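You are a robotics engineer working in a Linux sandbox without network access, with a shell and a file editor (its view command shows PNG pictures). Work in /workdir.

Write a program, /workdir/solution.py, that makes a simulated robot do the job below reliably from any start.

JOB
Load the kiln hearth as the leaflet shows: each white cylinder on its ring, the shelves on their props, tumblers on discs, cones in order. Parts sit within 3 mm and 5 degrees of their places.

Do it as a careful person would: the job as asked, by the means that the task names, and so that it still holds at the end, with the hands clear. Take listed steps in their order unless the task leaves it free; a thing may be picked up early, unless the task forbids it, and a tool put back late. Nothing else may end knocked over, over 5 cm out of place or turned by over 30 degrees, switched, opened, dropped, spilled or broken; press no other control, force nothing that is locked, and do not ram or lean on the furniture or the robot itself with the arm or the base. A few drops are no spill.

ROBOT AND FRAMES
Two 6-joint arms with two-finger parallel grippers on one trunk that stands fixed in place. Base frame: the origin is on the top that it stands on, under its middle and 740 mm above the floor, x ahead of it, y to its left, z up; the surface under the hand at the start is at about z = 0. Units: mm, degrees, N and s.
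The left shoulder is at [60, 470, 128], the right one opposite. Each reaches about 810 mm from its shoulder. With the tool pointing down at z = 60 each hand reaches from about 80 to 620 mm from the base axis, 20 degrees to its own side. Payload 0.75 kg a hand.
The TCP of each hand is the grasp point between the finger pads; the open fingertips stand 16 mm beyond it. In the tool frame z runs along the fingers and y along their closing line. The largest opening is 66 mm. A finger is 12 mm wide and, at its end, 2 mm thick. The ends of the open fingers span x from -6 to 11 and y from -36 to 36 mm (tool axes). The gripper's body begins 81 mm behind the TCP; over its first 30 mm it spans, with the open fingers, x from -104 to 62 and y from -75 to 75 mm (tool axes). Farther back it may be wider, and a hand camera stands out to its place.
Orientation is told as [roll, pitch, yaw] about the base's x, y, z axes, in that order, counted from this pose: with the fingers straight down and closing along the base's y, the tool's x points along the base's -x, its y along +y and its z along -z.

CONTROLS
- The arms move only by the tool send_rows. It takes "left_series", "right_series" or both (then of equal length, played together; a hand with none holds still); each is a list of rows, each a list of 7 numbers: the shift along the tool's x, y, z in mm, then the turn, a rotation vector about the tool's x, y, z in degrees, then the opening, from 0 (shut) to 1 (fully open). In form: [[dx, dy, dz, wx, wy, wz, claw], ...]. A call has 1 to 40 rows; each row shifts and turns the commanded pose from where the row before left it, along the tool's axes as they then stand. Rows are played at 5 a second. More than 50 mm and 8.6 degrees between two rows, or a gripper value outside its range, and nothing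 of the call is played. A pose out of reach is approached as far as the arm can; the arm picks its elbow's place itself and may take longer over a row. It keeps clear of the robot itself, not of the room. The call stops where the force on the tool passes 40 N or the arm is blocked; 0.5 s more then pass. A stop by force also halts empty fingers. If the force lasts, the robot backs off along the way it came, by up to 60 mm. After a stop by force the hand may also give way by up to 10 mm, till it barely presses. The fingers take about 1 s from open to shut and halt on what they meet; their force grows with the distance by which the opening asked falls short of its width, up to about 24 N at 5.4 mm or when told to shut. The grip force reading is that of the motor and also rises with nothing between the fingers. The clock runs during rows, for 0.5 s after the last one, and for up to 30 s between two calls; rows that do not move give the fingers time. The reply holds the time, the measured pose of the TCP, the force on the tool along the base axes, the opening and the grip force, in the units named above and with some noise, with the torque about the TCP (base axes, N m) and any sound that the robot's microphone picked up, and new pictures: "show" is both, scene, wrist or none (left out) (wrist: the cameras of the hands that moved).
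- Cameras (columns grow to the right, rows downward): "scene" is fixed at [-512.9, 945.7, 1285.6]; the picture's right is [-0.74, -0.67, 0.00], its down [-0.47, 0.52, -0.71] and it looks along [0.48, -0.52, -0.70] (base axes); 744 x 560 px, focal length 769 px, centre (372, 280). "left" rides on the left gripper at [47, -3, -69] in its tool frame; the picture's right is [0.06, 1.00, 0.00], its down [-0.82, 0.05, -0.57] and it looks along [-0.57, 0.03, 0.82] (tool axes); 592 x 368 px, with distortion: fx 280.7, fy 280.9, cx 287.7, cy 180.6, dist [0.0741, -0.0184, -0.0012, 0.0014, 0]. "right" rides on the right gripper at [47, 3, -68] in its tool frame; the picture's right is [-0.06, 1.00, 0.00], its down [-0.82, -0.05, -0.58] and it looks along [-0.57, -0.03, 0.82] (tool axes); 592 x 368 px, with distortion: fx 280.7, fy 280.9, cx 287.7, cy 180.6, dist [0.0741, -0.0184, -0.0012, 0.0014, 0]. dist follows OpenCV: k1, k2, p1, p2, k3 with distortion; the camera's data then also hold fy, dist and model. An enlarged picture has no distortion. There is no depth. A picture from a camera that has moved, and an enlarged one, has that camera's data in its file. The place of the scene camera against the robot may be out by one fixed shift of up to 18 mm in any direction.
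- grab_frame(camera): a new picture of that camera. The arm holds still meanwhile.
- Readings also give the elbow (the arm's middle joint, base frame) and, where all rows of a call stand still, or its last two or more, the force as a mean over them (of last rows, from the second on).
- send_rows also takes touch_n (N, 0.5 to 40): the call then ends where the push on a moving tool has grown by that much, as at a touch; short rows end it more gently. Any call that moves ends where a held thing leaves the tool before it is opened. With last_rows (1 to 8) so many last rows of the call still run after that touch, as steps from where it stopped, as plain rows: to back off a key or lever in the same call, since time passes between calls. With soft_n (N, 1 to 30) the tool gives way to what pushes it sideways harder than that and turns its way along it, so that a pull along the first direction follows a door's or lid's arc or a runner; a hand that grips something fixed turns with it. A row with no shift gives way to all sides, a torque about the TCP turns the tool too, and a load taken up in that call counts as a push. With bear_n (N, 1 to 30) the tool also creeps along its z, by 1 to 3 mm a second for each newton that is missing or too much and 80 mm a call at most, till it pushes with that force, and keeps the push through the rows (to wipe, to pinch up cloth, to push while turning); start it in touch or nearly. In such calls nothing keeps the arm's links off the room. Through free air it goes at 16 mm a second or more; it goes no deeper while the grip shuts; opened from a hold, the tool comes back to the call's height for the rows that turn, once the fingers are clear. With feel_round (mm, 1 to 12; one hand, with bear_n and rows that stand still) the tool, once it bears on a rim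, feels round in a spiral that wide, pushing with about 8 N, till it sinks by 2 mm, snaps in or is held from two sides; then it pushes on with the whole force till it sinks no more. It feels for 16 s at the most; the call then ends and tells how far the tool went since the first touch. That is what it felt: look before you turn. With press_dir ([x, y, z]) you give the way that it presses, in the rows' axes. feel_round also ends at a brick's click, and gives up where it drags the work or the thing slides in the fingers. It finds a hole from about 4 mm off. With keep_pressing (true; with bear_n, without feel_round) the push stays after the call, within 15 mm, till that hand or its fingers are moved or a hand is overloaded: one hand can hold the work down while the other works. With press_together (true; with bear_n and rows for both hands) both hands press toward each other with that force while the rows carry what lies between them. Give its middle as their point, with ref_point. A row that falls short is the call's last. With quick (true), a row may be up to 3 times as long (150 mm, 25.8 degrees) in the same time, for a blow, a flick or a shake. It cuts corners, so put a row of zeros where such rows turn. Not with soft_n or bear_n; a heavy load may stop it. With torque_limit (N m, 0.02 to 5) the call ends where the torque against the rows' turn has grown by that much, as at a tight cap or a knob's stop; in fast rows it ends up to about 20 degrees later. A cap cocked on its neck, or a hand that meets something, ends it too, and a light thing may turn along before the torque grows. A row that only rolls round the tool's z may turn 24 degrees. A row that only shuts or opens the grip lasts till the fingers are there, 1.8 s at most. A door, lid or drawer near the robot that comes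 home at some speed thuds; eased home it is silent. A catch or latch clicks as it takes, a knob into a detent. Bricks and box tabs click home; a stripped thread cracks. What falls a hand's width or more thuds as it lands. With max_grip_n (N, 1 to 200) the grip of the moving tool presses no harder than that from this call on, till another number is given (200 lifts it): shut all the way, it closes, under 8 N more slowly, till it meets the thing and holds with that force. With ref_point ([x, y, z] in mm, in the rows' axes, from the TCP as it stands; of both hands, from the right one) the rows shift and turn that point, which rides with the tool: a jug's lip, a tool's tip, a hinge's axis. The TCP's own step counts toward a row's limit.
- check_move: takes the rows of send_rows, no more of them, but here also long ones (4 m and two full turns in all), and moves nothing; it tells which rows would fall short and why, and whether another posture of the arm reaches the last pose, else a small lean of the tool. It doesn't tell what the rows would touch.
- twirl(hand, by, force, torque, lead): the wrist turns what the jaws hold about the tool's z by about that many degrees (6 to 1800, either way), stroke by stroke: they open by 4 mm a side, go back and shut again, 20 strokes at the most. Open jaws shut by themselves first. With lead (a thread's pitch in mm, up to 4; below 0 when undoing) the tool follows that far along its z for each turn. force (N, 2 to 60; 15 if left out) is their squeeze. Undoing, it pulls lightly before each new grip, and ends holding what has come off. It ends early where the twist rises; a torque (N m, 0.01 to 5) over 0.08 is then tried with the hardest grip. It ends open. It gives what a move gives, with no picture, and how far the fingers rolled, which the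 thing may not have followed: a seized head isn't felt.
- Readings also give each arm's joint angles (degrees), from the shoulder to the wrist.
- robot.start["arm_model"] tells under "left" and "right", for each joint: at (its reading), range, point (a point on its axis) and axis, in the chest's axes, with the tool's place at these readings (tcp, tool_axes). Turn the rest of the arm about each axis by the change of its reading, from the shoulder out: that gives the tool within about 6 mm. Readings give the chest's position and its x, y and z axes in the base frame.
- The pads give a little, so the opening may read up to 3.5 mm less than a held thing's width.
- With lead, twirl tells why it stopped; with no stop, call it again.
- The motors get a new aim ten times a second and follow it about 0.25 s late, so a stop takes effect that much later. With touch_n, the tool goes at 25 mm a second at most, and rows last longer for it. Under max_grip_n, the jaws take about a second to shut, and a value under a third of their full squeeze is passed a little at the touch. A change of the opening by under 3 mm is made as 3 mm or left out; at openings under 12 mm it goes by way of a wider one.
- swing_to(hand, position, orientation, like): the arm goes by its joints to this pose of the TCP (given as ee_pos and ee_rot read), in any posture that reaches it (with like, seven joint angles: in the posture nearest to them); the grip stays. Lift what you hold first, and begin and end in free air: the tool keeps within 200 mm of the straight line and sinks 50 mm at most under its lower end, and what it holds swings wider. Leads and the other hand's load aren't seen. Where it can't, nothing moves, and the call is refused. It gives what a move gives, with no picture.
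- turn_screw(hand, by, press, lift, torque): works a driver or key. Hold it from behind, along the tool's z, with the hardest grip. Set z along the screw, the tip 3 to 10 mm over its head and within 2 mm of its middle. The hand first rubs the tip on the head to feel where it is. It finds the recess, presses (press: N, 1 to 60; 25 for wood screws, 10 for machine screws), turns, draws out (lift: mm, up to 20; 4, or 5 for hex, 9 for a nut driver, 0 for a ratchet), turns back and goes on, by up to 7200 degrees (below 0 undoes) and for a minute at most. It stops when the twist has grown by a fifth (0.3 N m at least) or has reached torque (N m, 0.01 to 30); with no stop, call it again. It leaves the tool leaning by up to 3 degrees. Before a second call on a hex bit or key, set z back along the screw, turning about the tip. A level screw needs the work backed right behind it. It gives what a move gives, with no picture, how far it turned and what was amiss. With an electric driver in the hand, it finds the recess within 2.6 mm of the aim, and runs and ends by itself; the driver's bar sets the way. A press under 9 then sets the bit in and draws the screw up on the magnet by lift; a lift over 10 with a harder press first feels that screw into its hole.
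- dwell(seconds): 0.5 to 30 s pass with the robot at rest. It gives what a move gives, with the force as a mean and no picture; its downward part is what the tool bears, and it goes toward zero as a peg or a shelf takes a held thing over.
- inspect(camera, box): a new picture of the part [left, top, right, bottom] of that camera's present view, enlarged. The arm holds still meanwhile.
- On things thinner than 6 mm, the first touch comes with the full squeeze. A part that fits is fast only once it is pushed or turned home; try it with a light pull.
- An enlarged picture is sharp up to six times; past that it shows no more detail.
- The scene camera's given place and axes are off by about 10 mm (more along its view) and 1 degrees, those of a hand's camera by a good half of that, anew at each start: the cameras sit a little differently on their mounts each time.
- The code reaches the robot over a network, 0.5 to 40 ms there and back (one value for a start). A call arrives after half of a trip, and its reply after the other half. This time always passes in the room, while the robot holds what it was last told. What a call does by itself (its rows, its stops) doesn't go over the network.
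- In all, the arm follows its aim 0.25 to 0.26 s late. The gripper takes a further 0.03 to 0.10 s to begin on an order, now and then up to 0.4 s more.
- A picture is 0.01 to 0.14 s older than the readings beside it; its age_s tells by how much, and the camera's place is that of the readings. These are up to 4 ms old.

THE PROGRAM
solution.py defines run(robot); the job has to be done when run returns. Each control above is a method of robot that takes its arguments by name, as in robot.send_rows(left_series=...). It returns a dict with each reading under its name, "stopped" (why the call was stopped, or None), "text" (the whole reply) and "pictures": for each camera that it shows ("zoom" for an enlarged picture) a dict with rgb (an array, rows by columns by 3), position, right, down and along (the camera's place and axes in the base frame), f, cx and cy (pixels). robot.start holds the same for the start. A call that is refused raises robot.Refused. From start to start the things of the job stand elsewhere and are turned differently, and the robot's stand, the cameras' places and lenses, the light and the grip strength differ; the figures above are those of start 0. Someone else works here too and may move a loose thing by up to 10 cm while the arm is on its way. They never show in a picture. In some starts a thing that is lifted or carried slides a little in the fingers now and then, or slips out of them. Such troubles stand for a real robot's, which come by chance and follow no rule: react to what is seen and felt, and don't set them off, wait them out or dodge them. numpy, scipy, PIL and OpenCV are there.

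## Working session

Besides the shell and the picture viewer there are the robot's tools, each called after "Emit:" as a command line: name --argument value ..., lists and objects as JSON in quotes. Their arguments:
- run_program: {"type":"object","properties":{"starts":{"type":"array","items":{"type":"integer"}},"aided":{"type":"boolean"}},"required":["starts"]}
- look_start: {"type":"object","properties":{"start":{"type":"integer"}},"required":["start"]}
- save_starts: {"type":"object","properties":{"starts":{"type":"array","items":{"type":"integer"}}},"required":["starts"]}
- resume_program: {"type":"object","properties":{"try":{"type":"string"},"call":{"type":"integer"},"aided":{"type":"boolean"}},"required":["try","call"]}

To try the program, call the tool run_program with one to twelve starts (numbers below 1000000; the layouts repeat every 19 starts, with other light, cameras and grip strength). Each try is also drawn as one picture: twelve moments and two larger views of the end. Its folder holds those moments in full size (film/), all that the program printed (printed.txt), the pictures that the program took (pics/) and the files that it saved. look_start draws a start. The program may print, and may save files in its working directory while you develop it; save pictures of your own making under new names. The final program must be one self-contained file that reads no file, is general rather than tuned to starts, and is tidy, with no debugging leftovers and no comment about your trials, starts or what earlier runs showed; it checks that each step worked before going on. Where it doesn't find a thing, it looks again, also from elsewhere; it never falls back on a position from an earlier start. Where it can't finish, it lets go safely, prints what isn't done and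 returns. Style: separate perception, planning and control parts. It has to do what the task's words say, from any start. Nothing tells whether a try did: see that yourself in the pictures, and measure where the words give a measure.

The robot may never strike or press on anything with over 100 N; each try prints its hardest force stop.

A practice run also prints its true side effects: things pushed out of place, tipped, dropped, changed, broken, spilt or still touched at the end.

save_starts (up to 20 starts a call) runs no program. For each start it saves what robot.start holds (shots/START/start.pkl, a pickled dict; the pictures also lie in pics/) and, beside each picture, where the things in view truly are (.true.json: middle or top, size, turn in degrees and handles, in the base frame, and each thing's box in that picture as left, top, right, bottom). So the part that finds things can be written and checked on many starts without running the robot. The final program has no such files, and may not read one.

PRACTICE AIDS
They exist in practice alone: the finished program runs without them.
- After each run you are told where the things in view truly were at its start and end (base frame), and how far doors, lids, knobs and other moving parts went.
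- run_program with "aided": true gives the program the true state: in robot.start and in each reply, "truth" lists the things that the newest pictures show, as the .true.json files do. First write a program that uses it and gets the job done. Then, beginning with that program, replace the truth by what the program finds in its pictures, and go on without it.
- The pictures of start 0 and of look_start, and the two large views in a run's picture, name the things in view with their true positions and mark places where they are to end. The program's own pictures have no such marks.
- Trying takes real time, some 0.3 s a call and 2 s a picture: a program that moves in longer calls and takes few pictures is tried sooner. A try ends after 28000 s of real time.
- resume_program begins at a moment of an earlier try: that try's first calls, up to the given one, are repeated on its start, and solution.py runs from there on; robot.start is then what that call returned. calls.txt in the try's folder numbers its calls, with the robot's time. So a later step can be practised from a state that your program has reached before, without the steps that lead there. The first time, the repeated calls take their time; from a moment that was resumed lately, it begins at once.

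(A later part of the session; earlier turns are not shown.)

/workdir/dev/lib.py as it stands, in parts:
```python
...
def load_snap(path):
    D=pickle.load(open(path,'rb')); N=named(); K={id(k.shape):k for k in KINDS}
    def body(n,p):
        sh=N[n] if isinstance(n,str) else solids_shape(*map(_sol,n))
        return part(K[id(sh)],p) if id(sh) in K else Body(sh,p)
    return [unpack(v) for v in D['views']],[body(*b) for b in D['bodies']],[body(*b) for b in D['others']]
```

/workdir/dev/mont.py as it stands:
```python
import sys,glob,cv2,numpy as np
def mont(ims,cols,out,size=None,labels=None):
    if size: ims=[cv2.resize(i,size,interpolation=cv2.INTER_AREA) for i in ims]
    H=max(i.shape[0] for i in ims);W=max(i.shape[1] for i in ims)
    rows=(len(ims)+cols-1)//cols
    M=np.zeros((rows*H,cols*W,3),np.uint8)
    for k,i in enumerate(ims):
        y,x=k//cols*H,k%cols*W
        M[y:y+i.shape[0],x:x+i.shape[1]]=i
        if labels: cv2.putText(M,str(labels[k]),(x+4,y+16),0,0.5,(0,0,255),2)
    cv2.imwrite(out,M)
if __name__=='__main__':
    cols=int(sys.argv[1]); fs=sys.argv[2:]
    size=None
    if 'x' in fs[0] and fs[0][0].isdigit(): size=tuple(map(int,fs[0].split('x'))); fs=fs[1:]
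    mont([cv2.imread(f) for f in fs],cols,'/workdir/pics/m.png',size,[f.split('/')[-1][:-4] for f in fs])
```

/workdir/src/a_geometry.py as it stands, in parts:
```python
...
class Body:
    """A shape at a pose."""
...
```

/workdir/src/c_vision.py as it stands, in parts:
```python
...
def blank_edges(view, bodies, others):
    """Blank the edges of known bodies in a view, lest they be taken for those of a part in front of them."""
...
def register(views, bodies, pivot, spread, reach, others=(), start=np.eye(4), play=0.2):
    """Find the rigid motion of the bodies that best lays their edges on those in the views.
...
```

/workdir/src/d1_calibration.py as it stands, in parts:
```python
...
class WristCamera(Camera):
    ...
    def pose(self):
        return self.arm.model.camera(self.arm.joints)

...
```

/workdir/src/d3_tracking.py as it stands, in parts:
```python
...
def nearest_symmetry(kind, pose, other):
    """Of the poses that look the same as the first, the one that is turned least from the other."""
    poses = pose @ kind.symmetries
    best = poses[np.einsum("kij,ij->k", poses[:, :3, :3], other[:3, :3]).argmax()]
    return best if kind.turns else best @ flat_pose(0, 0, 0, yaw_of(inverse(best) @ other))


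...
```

```bash
cd /workdir && cat src/g2*.py src/g3*.py src/h*.py; cat dev/lib.py dev/p1.py dev/show.py dev/s1.py dev/f1.py dev/rec.py
```

```text
# ======================================================================================================
# Control: moving the cameras to calibrate them and to find the things
# ======================================================================================================

SURVEY_ROUNDS = [[(200, 480), (200, 250), (500, 250), (520, 480)],
                 [(330, 600), (90, 330), (130, 100), (370, 60), (350, 350), (620, 330), (620, 600)],
                 [(180, 560), (60, 220), (240, 150), (260, 400), (440, 200), (450, 450), (650, 450)]]


class Surveyor:
    def __init__(self, cell):
        self.cell, self.world = cell, cell.world
        self.random = np.random.default_rng(0)

    def sight_from_scene(self):
        """Find the hearth with the scene camera; while the arms hide it, they are parked in other ways."""
        cell = self.cell
        for posture in [None, *PARKS]:
            for arm in cell.arms:
                with contextlib.suppress(Trouble):
                    cell.park(arm) if posture is None else cell.go(arm, posture)
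            pose, support = find_hearth(cell.scene.tiles(1)[0])
            hearth = Body(HEARTH, pose)
            sighting = support > 0.3 and sight_hearth(cell.scene.view(hearth.corners, 1.3), hearth)
            if sighting:
                return flat_pose(*pose[:2, 3], 0, yaw_of(pose)), sighting
        raise Trouble("the hearth was not found")

    def sight_from_arm(self, arm, sightings):
        """Look at the hearth from many postures, and refine the arms' models with each look."""
        cell, hearth, seen = self.cell, self.world.hearth, sightings[arm]
        for count in (10, 6, 6):
            target = hearth.position + Z * HEARTH_TOP
            for posture in calibration_postures(arm.model, target, arm.joints, cell.obstacles(arm), count, self.random):
                with contextlib.suppress(Trouble):
                    cell.go(arm, posture)
                sighting = sight_hearth(cell.cameras[arm].view(hearth.corners, 1.1 if len(seen) > 2 else 1.7), hearth)
                if sighting:
                    sighting.joints = arm.joints
                    seen.append(sighting)
                    models, hearth.pose = calibrate([a.model for a in sightings], list(sightings.values()), hearth.pose)
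                    for each, model in zip(sightings, models):
                        each.model = model
            log(arm.hand, "sightings", len(seen), np.array([np.linalg.norm(twist_between(arm.model.camera(s.joints), hearth.pose @ s.camera, hearth.position)[:3]) for s in seen]))  # dev
            if len(seen) >= 8:
                return cell.park(arm)
        raise Trouble(f"the {arm.hand} hand's camera does not see the hearth")

    def calibrate(self):
        """Calibrate the arms and the cameras on the hearth; anew if the hearth was moved meanwhile."""
        cell = self.cell
        for arm in cell.arms:
            arm.anchor()
        pose, sighting = self.sight_from_scene()
        for _ in range(3):
            self.world.hearth, before = Body(HEARTH, pose), sighting
            sightings = {arm: [] for arm in cell.arms}
            with contextlib.suppress(Trouble):
                for arm in cell.arms:
                    self.sight_from_arm(arm, sightings)
            pose, sighting = self.sight_from_scene()
            moved = twist_between(inverse(before.camera), inverse(sighting.camera))
            log("hearth in scene moved", moved)  # dev
            if min(map(len, sightings.values())) >= 8 and np.linalg.norm(moved[:2]) < 2 and np.linalg.norm(moved[3:]) < 1:
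                cell.scene.pose = place_scene_camera(cell.scene, sighting, self.world.hearth)
                return
        raise Trouble("the cameras could not be calibrated")

    def look_from_above(self, arm, target, distance, shuffle):
        """Views of a spot from a near posture; or, with some shuffle (degrees), from one that is less near."""
        cell = self.cell
        postures = viewpoints(arm.model, target, (distance,), (10, 25, 35))
        ways = travel(arm.joints, postures) + self.random.uniform(0, shuffle, len(postures))
        postures = postures[np.argsort(ways)[:80]]
        postures = postures[arm_clearance(arm.model, postures, WIDEST, cell.obstacles(arm)) >= 40]
        cell.make_way(arm)
        for posture in postures[:20:7]:
            with contextlib.suppress(Trouble):
                arm.asked_opening = WIDEST
                cell.go(arm, posture)
                return cell.cameras[arm].tiles(2)
        return []

    def scene_views(self, centres, half):
        box = block((-half, -half, 0), (half, half, 70)).corners
        return [self.cell.scene.view(box + [x, y, 0], 1.0) for x, y in centres]

    def survey_views(self, spots, shuffle):
        """For each camera, views of the whole worktop."""
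        cell, views = self.cell, {}
        for arm in cell.arms:
            views[cell.cameras[arm]] = [view for x, y in spots
                                        for view in self.look_from_above(arm, np.array([x, y * arm.side, 20.0]), 380, shuffle)]
            cell.park(arm)
        views[cell.scene] = self.scene_views(itertools.product((140, 370, 600), np.arange(-2, 3) * 250), 120)
        return views

    def find_missing(self, views, grid):
        world = self.world
        found = find_parts(views, world.missing, grid, world.supports, world.bodies())
        for c in found: log(f"  found {c.part.kind.name} {c.part.position} tilt {angle_between(c.part.pose[:3, 2], Z):.0f} sup {c.fit.support:.2f} col {c.colour:.2f}")  # dev
        world.parts += [candidate.part for candidate in found]

    def survey(self):
        """Find the table, the fixtures, the parts and whatever else lies about."""
        world, by_camera = self.world, self.survey_views(SURVEY_ROUNDS[0], 0)
        for camera, views in by_camera.items():
            camera.neutral = balance_colours(views)
        views = sum(by_camera.values(), [])
        wanted = [(BOARDS[1], 280 * Y), (BOARDS[-1], -280 * Y), (LEAFLET, 160 * X), (TABLETOP, -20 * X)]
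        found = find_fixtures(views, [(shape, world.hearth.position + offset) for shape, offset in wanted], world.hearth)
        log("fixtures", *[f"{b.position[:2]} {yaw_of(b.pose):.1f} {f.support:.2f};" for b, f in found], "hearth", world.hearth.position)  # dev
        *world.boards, leaflet, world.table = [body for body, _ in found]
        world.fixtures = [leaflet]
        self.find_missing(views, level_grid(*WORKTOP, GRID))
        world.fixtures += [*find_clutter(views, world.bodies(), world.table), Body(WALLS, world.table.pose)]

    def search(self, near):
        """Look for the missing parts round a spot, from two sides."""
        cell = self.cell
        arm = min(cell.arms, key=lambda each: np.linalg.norm(each.tool[:3, 3] - near))
        views = [view for shuffle in (0, 150) for view in self.look_from_above(arm, near * [1, 1, 0] + 30 * Z, 340, shuffle)]
        cell.park(arm)
        views += self.scene_views(rectangle(160, 160, *near[:2]), 90)
        self.find_missing(views, level_grid(near[:2], 170, 170, GRID))

    def search_everywhere(self, turn_number):
        spots = SURVEY_ROUNDS[(turn_number + 1) % len(SURVEY_ROUNDS)]
        self.find_missing(sum(self.survey_views(spots, 60 * turn_number).values(), []), level_grid(*WORKTOP, GRID))


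# ======================================================================================================
# Control: picking and placing, guided by the cameras
# ======================================================================================================

class Handler:
    """Carries out one transfer."""

    def __init__(self, cell, transfer, slot):
        self.cell, self.world, self.transfer, self.slot = cell, cell.world, transfer, slot
        self.arm, self.thing = transfer.arm, transfer.thing
        self.camera, self.calibrated = cell.cameras[self.arm], self.arm.model
        self.width, self.opening = float(transfer.grasp.widths), float(transfer.grasp.openings)
        self.origin = self.thing.pose
        self.grip = None   # the tool's pose in the frame of the part, while that is held

    @property
    def others(self):
        return self.world.bodies(self.thing)

    def lose(self, thing, why):
        self.world.forget(thing)
        raise Lost(f"the {thing.kind.name} {why}", thing.position)

    def check_surroundings(self, spot):
        """Make sure that the loose parts round a spot are still where they were."""
        near = [other for other in self.world.loose
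                if other is not self.thing and np.linalg.norm(other.position - spot) < 200]
        if near:
            points = np.vstack([other.corners for other in near])
            views = [self.camera.view(points, 1.1), self.cell.scene.view(points, 1.1)]
            for other in near:
                if not still_there(views, other, self.world.bodies(other)):
                    self.lose(other, "is no longer where it was")

    def sight_resting(self, views, reach):
        thing = self.thing
        found = fit_resting(views, thing, self.others, reach)
        log(f"   sight {twist_between(thing.pose, found.part.pose)} sup {found.fit.support:.2f} ev {found.fit.evidence:.0f} col {found.colour:.2f}"); snap("sight", views, [found.part], self.others)  # dev
        if found.fit.support < 0.4 and found.fit.expected > 25:
            self.lose(thing, "is not where it should be")
        thing.pose = found.part.pose

    def close_up(self, padding=1.4):
        return [self.camera.view(self.thing.corners, padding)]

    def approach(self):
        """Bring the open fingers round the part; returns the grasp in the part's frame."""
        arm, thing, cell = self.arm, self.thing, self.cell
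        grip = inverse(thing.pose) @ self.transfer.tool
        cell.make_way(arm)
        arm.asked_opening = self.opening
        cell.go(arm, arm.model.joints(lookout(arm.model, self.transfer.tool, self.opening, cell.obstacles(arm))))
        self.sight_resting(self.close_up(1.8), 8.0)
        self.check_surroundings(thing.position)
        if Relief(self.others).room((thing.pose @ grip)[None], hand_points([self.opening])[0])[0] < 0.6 * TIGHTEST:
            raise Trouble(f"there is no room for that grasp on the {thing.kind.name}")
        up = way_out(thing.pose @ grip)
        arm.glide(shifted(thing.pose @ grip, HOVER * up), 20.0)
        self.sight_resting(self.close_up(), 4.0)
        arm.settle(shifted(thing.pose @ grip, HOVER * up), 1.2)
        arm.glide(shifted(thing.pose @ grip, 4 * up), 10.0)
        self.sight_resting(self.close_up(), 3.0)
        arm.settle(shifted(thing.pose @ grip, 4 * up), 0.9)
        arm.glide(thing.pose @ grip, 3.0, free=False)
        log("   at grasp", twist_between(thing.pose @ grip, arm.tool))  # dev
        return grip

    def pick(self):
        arm, thing, grip = self.arm, self.thing, self.approach()
        arm.set_fingers(0)
        log(f"   gap {arm.opening:.1f} of {self.width:.1f}", twist_between(thing.pose @ grip, arm.tool))  # dev
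        if not arm.holding or abs(arm.opening + 1.5 - self.width) > 7:
            raise Trouble(f"the fingers missed the {thing.kind.name}")
        closing = arm.tool[:3, 1]
        centred = Body(thing.shape, shifted(thing.pose, closing * (closing @ twist_between(thing.pose @ grip, arm.tool)[:3])))
        views = self.close_up()
        fit = register(views, [centred], centred.position, (0.7, 0.7, 0.3, 0.5, 0.5, 1.5), 1.5, self.others)
        log(f"   closed {twist_between(np.eye(4), inverse(arm.tool) @ fit.shift @ arm.tool, 9 * Z)} sup {fit.support:.2f} ev {fit.evidence:.0f}"); snap("closed", views, [Body(thing.shape, fit.shift @ centred.pose)], self.others)  # dev
        self.origin = thing.pose = fit.shift @ centred.pose
        self.grip = inverse(thing.pose) @ arm.tool
        self.move_part(shifted(thing.pose, HOVER * Z), 9.0)
        self.sight_held(self.close_up())

    def track(self):
        self.thing.pose = self.arm.tool @ inverse(self.grip)

    def move_part(self, pose, stride, within=None, free=True):
        """Take the held part in a straight line to a pose, and settle it there if a tolerance is given."""
        try:
            self.arm.glide(pose @ self.grip, stride, free)
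            if within:
                self.arm.settle(pose @ self.grip, within)
        finally:
            self.track()

    def sight_held(self, views):
        arm, thing = self.arm, self.thing
        if not arm.holding:
            raise Trouble(f"the {thing.kind.name} slipped out")
        self.track()
        fit = fit_held(views, thing, arm.tool, self.others)
        snap("held", views, [Body(thing.shape, fit.shift @ thing.pose)], self.others)  # dev
        if fit.support > 0.4:
            thing.pose = fit.shift @ thing.pose
            self.grip = inverse(thing.pose) @ arm.tool

    def look_over_load(self, goal):
        """Line the arm's model up with the hearth and its load; returns both cameras' views of the part there."""
        arm, load = self.arm, self.world.load
        others = self.world.bodies(*load)
        views = [*self.close_up(), self.camera.view(np.vstack([body.corners for body in load]), 1.0)]
        fit = register(views, load, goal[:3, 3], (1.0, 1.0, 1.0, 0.3, 0.3, 0.3), 2.5, others)
        log(f"   drift {twist_between(np.eye(4), fit.shift, goal[:3, 3])} sup {fit.support:.2f} ev {fit.evidence:.0f}"); snap("drift", views[1:], [Body(b.shape, fit.shift @ b.pose) for b in load], others)  # dev
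        if fit.support > 0.45:
            arm.model = arm.model.moved(inverse(fit.shift))
        views = [views[0], self.cell.scene.view(self.thing.corners, 1.3)]
        views[0].move(self.camera.pose)
        for view in views:
            blank_edges(view, load, others)
        return views

    def bring_above(self, goals):
        """Carry the part over the best of the goals; returns that goal, turned as suits the hand."""
        arm, thing, relief = self.arm, self.thing, Relief(self.others)
        for _ in range(4):
            goal = plan_placing(arm, thing, self.width, goals, relief)
            if goal is None:
                break
            above = shifted(goal, HOVER * Z)
            if np.linalg.norm(twist_between(thing.pose, above)) < 10:
                return goal
            self.cell.go(arm, arm.model.joints(above @ self.grip), thing)
            self.sight_held(self.close_up())
        raise Trouble(f"the {thing.kind.name} can't be set down as it is held")

    def place(self, goals, on_load):
        """Set the part down at one of the goals, let go, and see where it has come to rest."""
        arm, thing, goal = self.arm, self.thing, self.bring_above(goals)

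        def look():
            return self.look_over_load(goal) if on_load else self.close_up()

        depth = self.slot.depth if on_load else 0.0
        if not on_load:
            self.check_surroundings(goal[:3, 3])
        for height, stride, within in ((depth + 12, 10.0, None), (depth + 3, 5.0, 0.6)):
            self.sight_held(look())
            self.move_part(shifted(goal, height * Z), stride, within)
        log("   above goal", twist_between(goal, thing.pose))  # dev
        self.move_part(shifted(goal, -0.8 * Z), 3.0, free=False)
        log("   at goal", twist_between(goal, thing.pose), arm.force)  # dev
        arm.set_fingers(self.opening)
        thing.pose, self.grip = goal, None
        arm.back_off(HOVER * way_out(arm.tool))
        self.sight_resting(look(), 5.0)

    def put_aside(self):
        """Get rid of the held part: on a free spot, or else where it was taken."""
        thing, relief = self.thing, Relief(self.others)
        self.arm.back_off(0.5 * HOVER * Z)
        self.track()
        for downs in ([-Z], thing.kind.rests[1:2], None):
            goals = self.origin[None] if downs is None else relay_poses(thing.kind, relief, self.world.table, thing.position, downs)
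            try:
                return self.place(goals, False)
            except Trouble as trouble:
                log("   put aside:", trouble)  # dev
                if self.grip is None or not self.arm.holding:
                    raise

    def recover(self):
        """After trouble, leave the hand empty and clear of the part."""
        arm = self.arm
        if self.grip is not None and arm.holding:
            return self.put_aside()
        if arm.holding:
            arm.set_fingers(self.opening)
        arm.back_off(HOVER * way_out(arm.tool))
        if self.grip is not None:
            self.lose(self.thing, "slipped out")

    def run(self):
        try:
            self.pick()
            self.place(self.transfer.goal[None], self.transfer.final)
        except Trouble as trouble:
            log("TROUBLE", trouble)  # dev
            self.recover()
            raise
        finally:
            self.arm.model = self.calibrated


# ======================================================================================================
# The job
# ======================================================================================================

class Job:
    def __init__(self, robot):
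        self.cell = Cell(robot)
        self.world = self.cell.world
        self.surveyor = Surveyor(self.cell)
        self.planner = Planner(self.world, self.cell.arms)

    def prepare(self):
        self.surveyor.calibrate()
        self.surveyor.survey()

    def find_everything(self):
        for turn_number in range(3):
            if self.world.missing:
                self.surveyor.search_everywhere(turn_number)

    def load(self, slot):
        for _ in range(8):
            checkpoint(self)  # dev
            self.find_everything()
            transfer = self.planner.next_transfer(slot)
            log(f"{slot.name}: {transfer.thing.kind.name} at {transfer.thing.position} by {transfer.arm.hand} tilt {angle_between(transfer.tool[:3, 2], -Z):.0f} cost {transfer.cost:.1f} final {transfer.final} to {transfer.goal[:3, 3]}")  # dev
            try:
                Handler(self.cell, transfer, slot).run()
            except Lost as lost:
                log("LOST", lost)  # dev
                self.surveyor.search(lost.near)
                continue
            except Trouble:
                self.planner.failures.append(transfer)
                continue
            if transfer.final:
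                distance, angle = misplacement(transfer.thing, self.world.target(slot))
                log(f"RESULT {slot.name} {distance:.1f} mm {angle:.1f} deg")  # dev
                if distance < 6 and angle < 4:
                    self.world.loaded[slot] = transfer.thing
                    return
        raise Trouble(f"the {slot.name} is not in its place")

    def work(self):
        for slot in PLAN:
            if slot not in self.world.loaded:
                self.load(slot)
        for arm in self.cell.arms:
            self.cell.park(arm)
import glob,pickle,sys,time
for _f in sorted(glob.glob('/workdir/src/*.py')):
    exec(compile(open(_f).read(),_f,'exec'),globals())
from mont import mont
np.set_printoptions(precision=2,suppress=True,linewidth=180)
def undist(p):
    if 'dist' not in p: return p
    K=np.array([[p['f'],0,p['cx']-.5],[0,p['fy'],p['cy']-.5],[0,0,1]]);K2=K.copy();K2[1,1]=p['f']
    return {**p,'rgb':cv2.undistort(p['rgb'],K,np.array(p['dist']),None,K2)}
def draw(view,bodies,others=(),col=(0,0,255),im=None,k=1):
    if im is None: im=cv2.resize(view.rgb[:,:,::-1],None,fx=k,fy=k,interpolation=cv2.INTER_CUBIC)
    if not bodies: return im
    e=visible_edges(view,bodies,others)
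    for u,w in zip(view.project(e.points)[0],e.weights):
        u=(u+.5)*k-.5
        cv2.circle(im,(int(u[0]*16),int(u[1]*16)),14,col if w>0.4 else (255,0,255),-1,cv2.LINE_AA,4)
    return im
def pack(v):
    return dict(rgb=cv2.imencode('.png',v.rgb)[1],f=v.focal,cx=v.centre[0]+.5,cy=v.centre[1]+.5,pose=v.pose,blk=[([s.corners for s in b.shape.solids],b.pose) for b in v.blockers])
_SC={}
def _sol(c):
    k=c.tobytes()
    if k not in _SC: _SC[k]=Solid(c)
    return _SC[k]
def unpack(d):
    return View({**d,'rgb':cv2.imdecode(d['rgb'],1)},d['pose'],[Body(solids_shape(*map(_sol,cs)),p) for cs,p in d['blk']])
def ortho(views,x0,x1,y0,y1,z,k=2.0,grid=50):
    """top view: up = +x, left = +y; median of views"""
    xs=x1-(np.arange(int((x1-x0)*k))+.5)/k; ys=y1-(np.arange(int((y1-y0)*k))+.5)/k
    P=np.stack(np.broadcast_arrays(xs[:,None],ys[None],z),-1).astype(np.float32); A=0;W=1e-6
    for v in views:
        u,d=v.project(P); u=u.astype(np.float32)
        im=cv2.remap(v.rgb,u,None,cv2.INTER_LINEAR).astype(np.float32)
        cl=cv2.resize(v.clear,tuple(v.size),interpolation=cv2.INTER_NEAREST)
        ok=(cv2.remap(cl,u,None,cv2.INTER_LINEAR)>.99)&(d>30); w=(ok*np.abs(unit(P-v.eye)[...,2])**8)[...,None]; A=A+im*w; W=W+w
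    import warnings; warnings.simplefilter('ignore')
    im=(A/W).astype(np.uint8)[:,:,::-1].copy()
    if grid:
        for x in range(int(np.ceil(x0/grid))*grid,int(x1),grid):
            r=int((x1-x)*k); im[r:r+1,::4]=(255,0,0); cv2.putText(im,str(x),(0,r),0,.4,(255,0,0))
        for y in range(int(np.ceil(y0/grid))*grid,int(y1),grid):
            c=int((y1-y)*k); im[::4,c:c+1]=(255,0,0); cv2.putText(im,str(y),(c,10),0,.4,(255,0,0))
    return im
def log(*a): pass

def named():
    d={k:v for k,v in globals().items() if isinstance(v,Shape)}
    d.update({'shape '+k.name:k.shape for k in KINDS}); d.update({f'board{k}':v for k,v in BOARDS.items()}); return d
def load_snap(path):
    D=pickle.load(open(path,'rb')); N=named(); K={id(k.shape):k for k in KINDS}
    def body(n,p):
        sh=N[n] if isinstance(n,str) else solids_shape(*map(_sol,n))
        return part(K[id(sh)],p) if id(sh) in K else Body(sh,p)
    return [unpack(v) for v in D['views']],[body(*b) for b in D['bodies']],[body(*b) for b in D['others']]
from lib import *
from types import SimpleNamespace as NS
KN={k.name:k for k in KINDS}
def world_of(s):
    F=pickle.load(open(f'/workdir/data/found{s}.pkl','rb')); S=pickle.load(open(f'/workdir/data/s{s}.pkl','rb'))
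    w=World(); w.parts=[part(KN[n],p) for n,p in F['parts']]; fx=[Body(sh,p) for sh,p in zip((BOARDS[1],BOARDS[-1],LEAFLET),F['fix'])]
    w.hearth=Body(HEARTH,F['hearth']); w.table=Body(TABLETOP,F['table']); w.boards=fx[:2]
    w.fixtures=[fx[2],Body(WALLS,w.table.pose)]+[Body(solids_shape(Solid(c)),np.eye(4)) for c in F['clutter']]
    arms=[NS(model=ArmModel(m.side,m.given_mount,m.errors),joints=PARKS[0],hand='LR'[i]) for i,m in enumerate(S['models'])]
    return w,arms
if __name__=='__main__':
  for s in map(int,sys.argv[1:]):
    w,arms=world_of(s); pl=Planner(w,arms); out=[]; t=time.time()
    for slot in PLAN:
        for k in range(6):
            try: tr=pl.next_transfer(slot)
            except Trouble:
                out.append(f'**{slot.name} NONE**'); p=[p for p in w.loose if p.kind is slot.kind][0]; p.pose=w.target(slot); w.loaded[slot]=p; break
            txt=f'{tr.arm.hand}{angle_between(tr.tool[:3,2],-Z):.0f}/{tr.cost:.0f}'
            if not tr.final or tr.cost>12: out.append(f'{slot.name}:{"" if tr.thing.kind is slot.kind else "["+tr.thing.kind.name+"]"}{txt}'+('' if tr.final else f'->{tr.goal[:3,3].astype(int).tolist()}'))
            tr.thing.pose=tr.goal
            if tr.final: w.loaded[slot]=tr.thing; break
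    print(s,f'{time.time()-t:.0f}s',w.hearth.position[:2].astype(int),'; '.join(out),flush=True)
import sys,re
pat=sys.argv[2] if len(sys.argv)>2 else 'by |RESULT|TROUBLE|LOST|STOP|TAKEN|Error'
lo,hi=(int(sys.argv[3]),int(sys.argv[4])) if len(sys.argv)>4 else (0,1e9)
n=0
for l in open(f'/workdir/runs/{sys.argv[1]}/log.txt'):
    m=re.match(r'\[(\d+)\]',l)
    if m: n=int(m[1])
    if lo<=n<=hi and re.search(pat,l):
        l=re.sub(r'(-?\d+\.\d)\d',lambda m:m[0] if abs(float(m[0]))<1 and re.search(r'(sup|col|steady|moved) $',l[:m.start()]) else f'{float(m[0]):.1f}',l)
        print(re.sub(r' +',' ',l.rstrip()).replace('[ ','[').replace(' ]',']').replace('-0.0','0').replace('0.0 ','0 ')[:230])
from lib import *
import json
def pic(path):
    d=json.load(open(path+'.json')); d['rgb']=cv2.imread(path+'.png')[:,:,::-1].copy(); return d
if __name__=='__main__':
    R='/workdir/runs/015_start6/pics/'; ims=[]
    fs=[f[:-5] for f in sorted(glob.glob(R+'*zoom.json')) if json.load(open(f))['position'][2]>900]
    for a,b in list(zip(fs[::2],fs[1::2]))[:3]:
        v=View(pic(a),camera_pose(pic(a))); pose,sup=find_hearth(v); h=Body(HEARTH,pose); v=View(pic(b),camera_pose(pic(b)))
        s=sight_hearth(v,h); hp=v.pose@inverse(s.camera); f=register([v],[Body(HEARTH,hp)],hp[:3,3],(40,40,40,5,5,5),1.0)
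        print(a[-8:],sup,pose[:3,3],hp[:3,3],turn_vector(hp[:3,:3]),f.support,f.evidence,np.sqrt(np.diag(np.linalg.inv(f.information))))
        ims.append(draw(v,[Body(HEARTH,hp)]))
    mont(ims[:2],2,'/workdir/pics/m.png')
from lib import *
from truth import truth
import resource
def load(s):
    S=pickle.load(open(f'/workdir/data/s{s}.pkl','rb'))
    groups=[[unpack(d) for d in S['scene']],[unpack(d) for w in S['wrist'][:4] for d in w],[unpack(d) for w in S['wrist'][4:] for d in w]]
    for g in groups: balance_colours(g)
    return S,sum(groups,[])
if __name__=='__main__':
  for s in map(int,sys.argv[1:]):
    t=time.time(); S,vs=load(s); H=Body(HEARTH,S['hearth']); t1=time.time()
    fx=find_fixtures(vs,[(BOARDS[1],H.position+[0,280,0]),(BOARDS[-1],H.position+[0,-280,0]),(LEAFLET,H.position+[160,0,0])],H); t2=time.time()
    print(s,'hearth',H.position[:2],*[f'{b.position[:2]} {yaw_of(b.pose):.1f} {f.support:.2f}' for b,f in fx])
    F=[b for b,f in fx]
    found=find_parts(vs,COUNTS,level_grid(*WORKTOP,GRID),F[:2]+[H],F+[H]+STAND); t3=time.time()
    T=truth(s)
    for c in found:
        p=c.part; d=min(T,key=lambda x:np.linalg.norm(x[1]-p.position)); e=p.position-d[1]
        print(f'  {p.kind.name:16s}{p.position} tilt {angle_between(p.pose[:3,2],Z):.0f} sup {c.fit.support:.2f} ev {c.fit.evidence:.0f} col {c.colour:.2f}',(d[0],e,d[3]) if np.linalg.norm(e)<15 else '')
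    print('  missing',[k.name for k in KINDS if sum(c.part.kind is k for c in found)<COUNTS[k]],f'time {t1-t:.1f} {t2-t1:.1f} {t3-t2:.1f}',resource.getrusage(0).ru_maxrss//1000)
    pickle.dump({'fix':[b.pose for b in F],'parts':[(c.part.kind.name,c.part.pose) for c in found]},open(f'/workdir/data/found{s}.pkl','wb'))
"""records every call to calls.pkl (streamed)"""
import pickle,time,cv2,numpy as np
class Rec:
    def __init__(s,robot,keep=True):
        s.r=robot; s.start=robot.start; s.Refused=robot.Refused; s.f=open('calls.pkl','wb'); s.n=0; s.t=0; s.keep=keep
        pickle.dump(('start',{},robot.start),s.f)
    def __getattr__(s,name):
        def call(**kw):
            t=time.time(); s.n+=1
            try: r=getattr(s.r,name)(**kw)
            except s.Refused as e:
                pickle.dump((name,kw,'REFUSED '+str(e)),s.f); s.f.flush(); raise
            s.t+=time.time()-t
            if s.keep: pickle.dump((name,kw,r),s.f); s.f.flush()
            return r
        return call
def load(path):
    f=open(path,'rb'); out=[]
    while True:
        try: out.append(pickle.load(f))
        except EOFError: return out
```

View /workdir/start0/pics/000_scene.png

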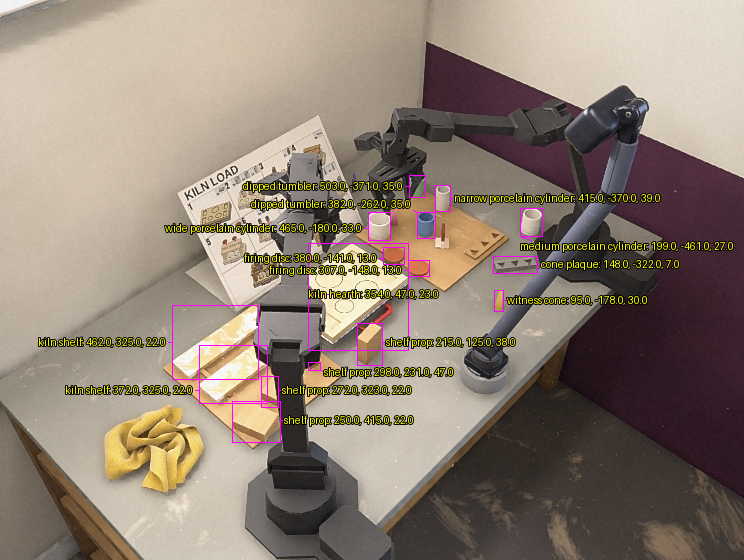

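```bash
cd /workdir && ls runs | tr '\n' ' '; ls runs/018_start16 runs/018_start16/ck; python3 dev/show.py 018_start16 '.' 340 460; df -h /workdir | tail -1; du -sh runs
```

```text
002_start1 003_start16 004_start16 005_start16 006_start10 006_start16 006_start6 007_start16 008_start16 009_start16 010_start16 011_start16 012_start0 013_start1 013_start2 013_start3 013_start4 013_start5 013_start6 014_start10 014_start11 014_start12 014_start13 014_start14 014_start15 014_start16 014_start17 014_start18 014_start7 014_start8 014_start9 015_start16 015_start6 016_start16 017_start16 018_start16 runs/018_start16:
calls.pkl
calls.txt
ck
film
film.png
log.txt
pics
printed.txt
snap
solution.py

runs/018_start16/ck:
107.pkl
142.pkl
178.pkl
211.pkl
248.pkl
279.pkl
313.pkl
342.pkl
379.pkl
409.pkl
449.pkl
[341] drift [0.2 0.4 -0.1 0 0 0.0] sup 0.66 ev 374
[342] sight [0.9 -0.1 -0.7 -0.6 0.5 0] sup 0.81 ev 90 col 0.90
[342] RESULT front left prop 1.1 mm 0.8 deg
[342] CHECKPOINT t=400 cpu=13 mem=166
[342] rear shelf: shelf at [376.1 328.3 20.8] by left tilt 20 cost 2.2 final True to [420.6 42.3 121.]
[344] sight [0.1 -0.3 -0.7 -0.1 0 -0.1] sup 0.98 ev 131 col 0.70
[346] near shelf 0.9/122 [0.5 -0.5 -0.9] 1.0/28 [-0.1 -0.2 0.1]
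[348] sight [0 -0.4 0 0 -0.1 0.0] sup 0.98 ev 122 col 0.73
[350] settled after 2 [0.7 0.6 -1.4 0.4 0 0.2]
[352] sight [0.2 0 0.5 -0.1 0 0.1] sup 0.89 ev 51 col 0.69
[353] settled after 1 [-0.2 0.1 -0.1 -0.1 -0.1 -0.1]
[354] at grasp [0.7 0.5 1.2 0 0 -0.1]
[355] gap 57.6 of 58.0 [0.8 0.5 1.3 0 0 -0.1]
[356] closed [-0.1 0.7 0.1 0 -0. 0.1] sup 0.86 ev 41
[358] held steady 0.87/42 moved 0.87/43 [0. 0 0 0 0 -0.]
[361] held steady 0.84/40 moved 0.84/40 [0. -0. -0. 0. -0.1 0]
[363] drift [-1.1 0 0.6 0.1 -0.4 0.0] sup 0.69 ev 191
[364] held steady 0.43/70 moved 0.78/128 [0.6 0.4 -0.2 3.9 -0.1 1.4] TAKEN
[367] drift [0.5 0 0.7 0.2 0.2 0.1] sup 0.72 ev 238
[368] held steady 0.62/108 moved 0.83/144 [-0.2 -0.3 0.5 -3.5 0 -1.4] TAKEN
[373] settled after 4 [-0.2 -0.1 -0.6 0.1 0.1 -0.1]
[373] above goal [-0.2 -0.1 2.4 0.1 0.1 -0.1]
[374] at goal [0.5 -0.2 -1.2 0 -0.1 -0.2] [3.6 -3.6 -3.5]
[378] drift [-0.2 0.1 -0.2 -0.2 -0.3 -0.1] sup 0.69 ev 569
[379] sight [0.4 -0.3 -2.2 0.3 0.1 -0.1] sup 0.68 ev 198 col 0.74
[379] RESULT rear shelf 2.3 mm 0.4 deg
[379] CHECKPOINT t=445 cpu=15 mem=166
[379] front shelf: shelf at [466.8 328.6 19.9] by left tilt 0 cost 1.9 final True to [334.7 37.5 121.]
[381] sight [-0.7 1.5 0.6 0 0.1 0.0] sup 0.96 ev 112 col 0.70
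[383] sight [0 0.1 0.1 -0.1 0 0.1] sup 0.96 ev 112 col 0.76
[384] settled after 1 [0.5 -0.1 0.4 0 -0.1 0.2]
[386] sight [-0.1 0.4 0.4 0. 0 0] sup 0.90 ev 107 col 0.73
[387] settled after 1 [-0.6 -0.1 -0.1 0 0.2 -0.1]
[388] at grasp [-0.4 -1.1 -0.6 0.1 -0.1 -0.1]
[389] gap 57.6 of 58.0 [-0.1 -1.4 -0.2 0 0 0.]
[390] closed [0.1 -0.3 -0.2 0 0.1 -0.1] sup 0.88 ev 100
[392] held steady 0.85/96 moved 0.86/97 [0.3 0 -0.1 0.1 -0.1 0.0]
[394] held steady 0.59/67 moved 0.61/69 [1.4 0 -0.1 0.3 -0.1 0]
[396] drift [-0.1 0.3 1.2 0. -0.1 0.1] sup 0.79 ev 74
[397] held steady 0.54/111 moved 0.78/156 [1.7 -0.1 -0.1 0 -0.2 -0.1] TAKEN
[400] drift [0.2 0.1 0.1 -0.2 0.3 -0.1] sup 0.78 ev 134
[401] held steady 0.67/138 moved 0.78/162 [-0.5 -0.2 -0.2 -0.4 0.1 0]
[403] settled after 1 [-0.5 0 0.3 0.1 -0.1 0.3]
[403] above goal [-0.5 0. 3.3 0.1 -0.1 0.3]
[404] at goal [0.5 -0.1 0.4 -0.1 0 -0.2] [-1.8 5.9 -5.6]
[408] drift [-0.3 0.1 0.3 -0.2 -0.3 -0.1] sup 0.81 ev 360
[409] sight [1.1 -0.2 -1.9 0.2 0. -0.2] sup 0.86 ev 199 col 0.79
[409] RESULT front shelf 2.2 mm 0.3 deg
[409] CHECKPOINT t=477 cpu=16 mem=166
[409] left disc: disc at [102.2 -188.6 2.9] by right tilt 40 cost 32.6 final True to [417.5 97.2 130.]
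[412] sight [0.5 -1.3 0 0 0.1 -0.1] sup 0.85 ev 53 col 0.94
[414] near purple cone 0.9/46 [0.3 -0.9 0.1] 0.7/79 [0.6 0.6 0]
[414] near plaque 0.0/0 [0. 0. -0.] 0.9/244 [-0.1 -0.1 -0.3]
[416] sight [-0.3 0.1 0.2 0.1 0 -0.1] sup 0.96 ev 59 col 0.96
[419] settled after 3 [0.4 0.8 1.3 0.4 -0.1 -0.2]
[421] sight [0.1 0.4 0.3 0.2 0.1 -0.2] sup 0.91 ev 56 col 0.97
[424] settled after 3 [-0.6 -0.5 -0.5 -0.3 0.3 -0.2]
[425] at grasp [1.4 0.1 1.6 0.3 -0.1 -0.1]
[426] gap 50.2 of 52.0 [0.5 0 1.4 0.1 0.1 -0.1]
[427] closed [-0. 0.7 1.0 -0.2 -0.5 -0.1] sup 0.76 ev 39
[429] held steady 0.77/39 moved 0.97/49 [0 0.2 -1.1 -0.1 0.5 0.2] TAKEN
[431] held steady 0.92/47 moved 0.93/48 [-0.1 0 0. 0 0 0.1]
[433] held steady 0.93/47 moved 0.93/48 [0 0 0. 0 -0.1 0.1]
[435] drift [-0.8 0.1 0.3 -0.1 -0.5 -0.2] sup 0.84 ev 383
[436] held steady 0.74/55 moved 0.75/55 [-0.1 0 0 0 0.2 -0.2]
[439] drift [0.1 -0.1 0.5 0 -0.1 0.1] sup 0.83 ev 233
[440] held steady 0.84/61 moved 0.85/61 [0 0 0 0 -0.1 -0.1]
[443] settled after 2 [0.2 0.2 0.7 0 0.2 0]
[443] above goal [0.2 0.2 3.7 0 0.2 0]
[444] at goal [-0.1 -0. 1.6 0 0.2 0.] [8.3 10.4 1.4]
[448] drift [-0.1 0.2 -0.1 0.1 0.1 0] sup 0.81 ev 525
[449] sight [0.9 0.5 -1.5 0.1 -0.2 0] sup 0.85 ev 80 col 0.99
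[449] RESULT left disc 1.9 mm 0.2 deg
[449] CHECKPOINT t=522 cpu=18 mem=166
[449] Traceback (most recent call last):
 File "solution.py", line 7, in run
 job.work()
 ~~~~~~~~^^
 File "/workdir/src/h_job.py", line 49, in work
 self.load(slot)
 ~~~~~~~~~^^^^^^
 File "/workdir/src/h_job.py", line 27, in load
 transfer = self.planner.next_transfer(slot)
 File "/workdir/src/e3_transfers.py", line 145, in next_transfer
 raise Trouble(f"no grasp was found for the {slot.name}")
lib.Trouble: no grasp was found for the right disc
/dev/vda        252G  3.7G   78G   5% /
1.7G	runs
```

```bash
cd /workdir && ls runs/018_start16/snap | grep -E '^04(08|09|48|49)' && python3 dev/mont.py 2 runs/018_start16/snap/0409_sight0.jpg runs/018_start16/snap/0409_sight1.jpg runs/018_start16/snap/0449_sight0.jpg runs/018_start16/snap/0449_sight1.jpg
```

```text
0408_drift.pkl
0408_drift0.jpg
0409_sight.pkl
0409_sight0.jpg
0409_sight1.jpg
0448_drift.pkl
0448_drift0.jpg
0449_sight.pkl
0449_sight0.jpg
0449_sight1.jpg
```

View /workdir/pics/m.png

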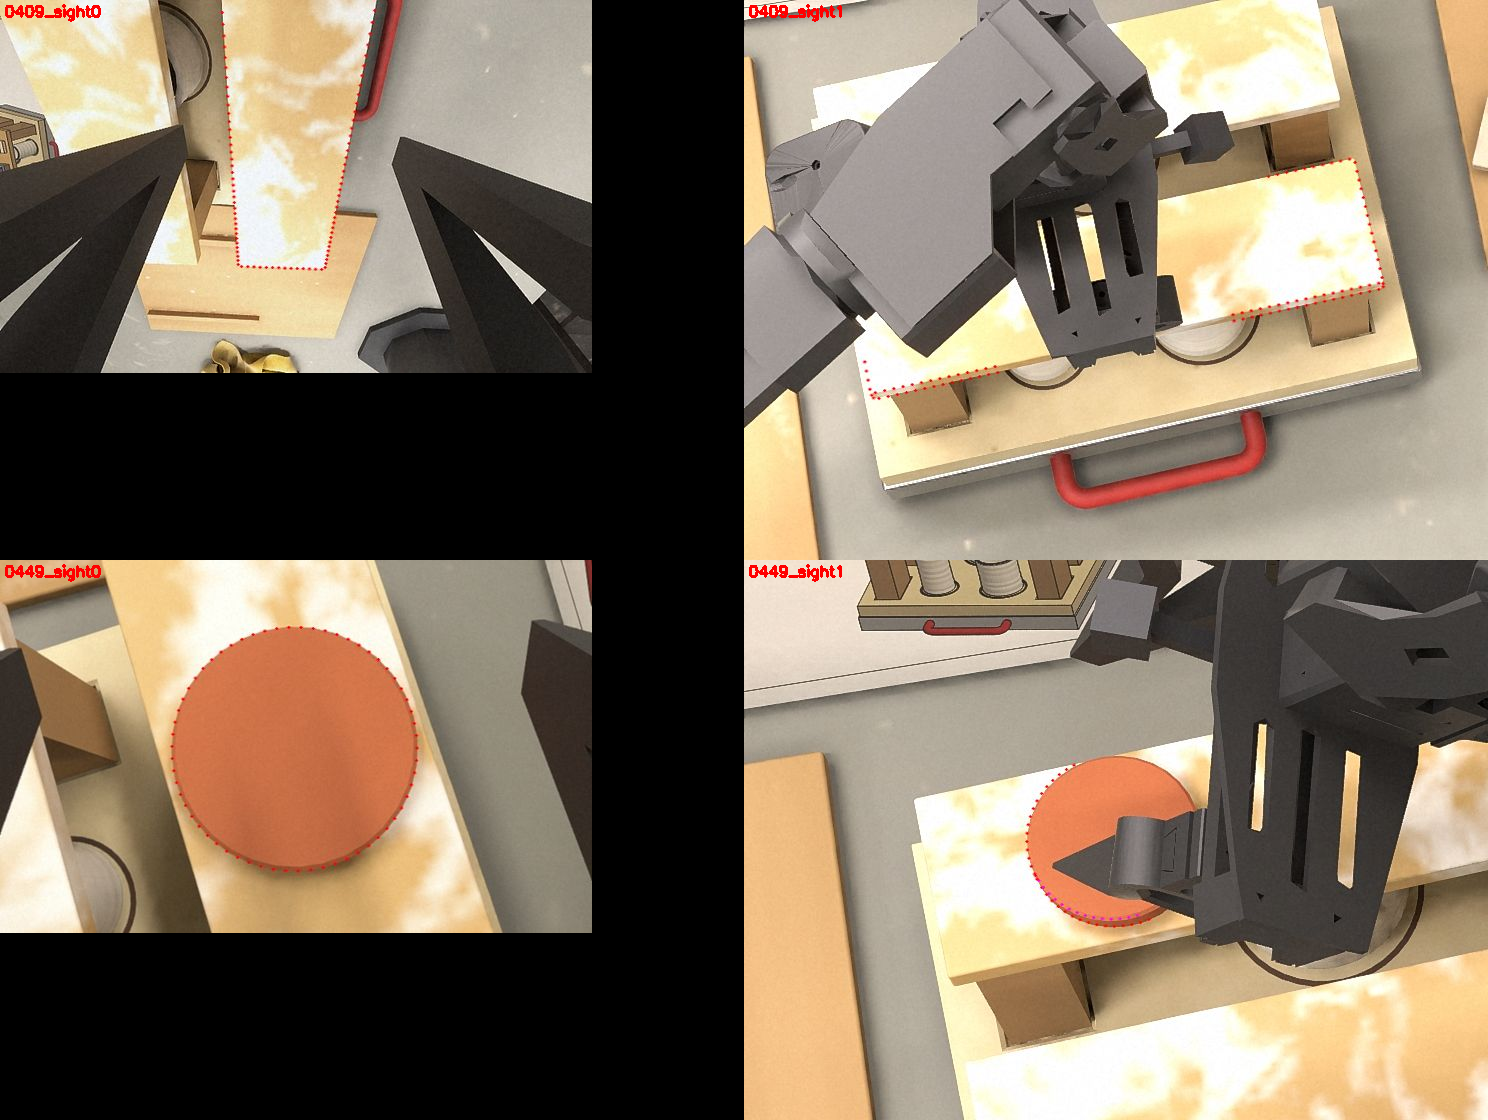

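```bash
cd /workdir && cat > dev/z1.py <<'E'
from lib import *
import re
run=sys.argv[1]
for f in sorted(glob.glob(f'/workdir/runs/{run}/snap/*_sight.pkl')):
    V,B,O=load_snap(f); b=B[0]
    if len(V)<2: continue
    H=[o for o in O if o.shape is HEARTH][0]
    slot=min((s for s in PLAN if s.kind is b.kind),key=lambda s:np.linalg.norm((H.pose@s.pose)[:3,3]-b.position))
    tgt=nearest_symmetry(b.kind,H.pose@slot.pose,b.pose)
    for v in V: blank_edges(v,[o for o in O if isinstance(o,Part) or o is H],[])
    out=[]
    for v in V:
        for sz in (3,0.01):
            p=b.pose.copy(); p[2,3]=tgt[2,3] if sz<1 else p[2,3]
            r=register([v],[Body(b.shape,p)],b.position,(3,3,sz,.05,.05,2),2.0,O)
            out.append(f'{(r.shift@p)[:3,3]-tgt[:3,3]} {r.support:.2f}')
    print(f[-14:-10],slot.name,*out)
E
cd dev && python3 z1.py 018_start16
```

```text
0142 narrow cylinder [ 0.24  1.7  -1.11] 0.68 [ 0.19  1.58 -0.  ] 0.61 [ 0.24  1.7  -1.03] 0.00 [0.38 1.6  0.  ] 0.12
0178 wide cylinder [ 1.75  0.66 -0.69] 0.62 [ 1.66  0.68 -0.  ] 0.54 [ 2.06  0.77 -1.24] 0.41 [ 1.61  0.64 -0.  ] 0.42
0211 medium cylinder [ 0.34  1.82 -1.02] 0.62 [ 0.23  1.79 -0.  ] 0.50 [ 0.62  1.83 -0.88] 0.29 [0.4  1.74 0.  ] 0.26
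0248 rear right prop [ 0.11 -0.72  0.07] 0.98 [ 0.11 -0.74  0.  ] 0.98 [-0.21 -0.26 -0.25] 0.62 [-0.31 -0.25 -0.  ] 0.63
0279 front right prop [-0.44  0.49  0.03] 0.86 [-0.44  0.49  0.  ] 0.86 [-2.11  0.57  0.03] 0.74 [-2.23  0.59 -0.  ] 0.76
0313 rear left prop [ 0.98  0.16 -0.53] 0.86 [ 0.99  0.17 -0.  ] 0.83 [ 1.13 -0.32 -0.54] 0.92 [ 1.13 -0.31 -0.  ] 0.93
0342 front left prop [ 0.87 -0.13 -0.72] 0.80 [ 0.86 -0.13 -0.  ] 0.74 [ 0.89 -0.13 -0.71] 0.00 [ 0.89 -0.13  0.  ] 0.00
0379 rear shelf [ 0.18  0.89 -3.4 ] 0.56 [ 1.14 -2.16 -0.  ] 0.66 [ 0.38 -0.33 -2.23] 0.79 [-0.42 -0.29 -0.  ] 0.76
0409 front shelf [ 1.08  0.09 -2.15] 0.93 [ 0.82 -2.56 -0.  ] 0.71 [ 1.33 -0.21 -2.45] 0.78 [ 0.62 -0.11 -0.  ] 0.75
0449 left disc [ 0.94  0.48 -1.36] 0.95 [ 0.77  0.12 -0.  ] 0.59 [ 0.85  0.47 -2.51] 0.91 [-0.08  0.19 -0.  ] 0.89
```

```bash
cd /workdir && cat > dev/z2.py <<'E'
from lib import *
ims=[]
for f,i,box in [('0409_sight',1,(540,140,660,300)),('0409_sight',1,(100,330,260,450)),('0409_sight',0,(200,170,360,290)),('0449_sight',0,(220,220,380,340)),('0449_sight',1,(270,280,430,400)),('0449_sight',1,(160,330,320,450))]:
    V,B,O=load_snap(f'/workdir/runs/018_start16/snap/{f}.pkl'); v=V[i]
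    im=v.rgb[box[1]:box[3],box[0]:box[2],::-1]; ims.append(cv2.resize(im,(480,int(480*im.shape[0]/im.shape[1])),interpolation=cv2.INTER_CUBIC)[:400])
mont(ims,3,'/workdir/pics/m.png')
E
cd dev && python3 z2.py; cat mont.py
```

```text
import sys,glob,cv2,numpy as np
def mont(ims,cols,out,size=None,labels=None):
    if size: ims=[cv2.resize(i,size,interpolation=cv2.INTER_AREA) for i in ims]
    H=max(i.shape[0] for i in ims);W=max(i.shape[1] for i in ims)
    rows=(len(ims)+cols-1)//cols
    M=np.zeros((rows*H,cols*W,3),np.uint8)
    for k,i in enumerate(ims):
        y,x=k//cols*H,k%cols*W
        M[y:y+i.shape[0],x:x+i.shape[1]]=i
        if labels: cv2.putText(M,str(labels[k]),(x+4,y+16),0,0.5,(0,0,255),2)
    cv2.imwrite(out,M)
if __name__=='__main__':
    cols=int(sys.argv[1]); fs=sys.argv[2:]
    size=None
    if 'x' in fs[0] and fs[0][0].isdigit(): size=tuple(map(int,fs[0].split('x'))); fs=fs[1:]
    mont([cv2.imread(f) for f in fs],cols,'/workdir/pics/m.png',size,[f.split('/')[-1][:-4] for f in fs])
```

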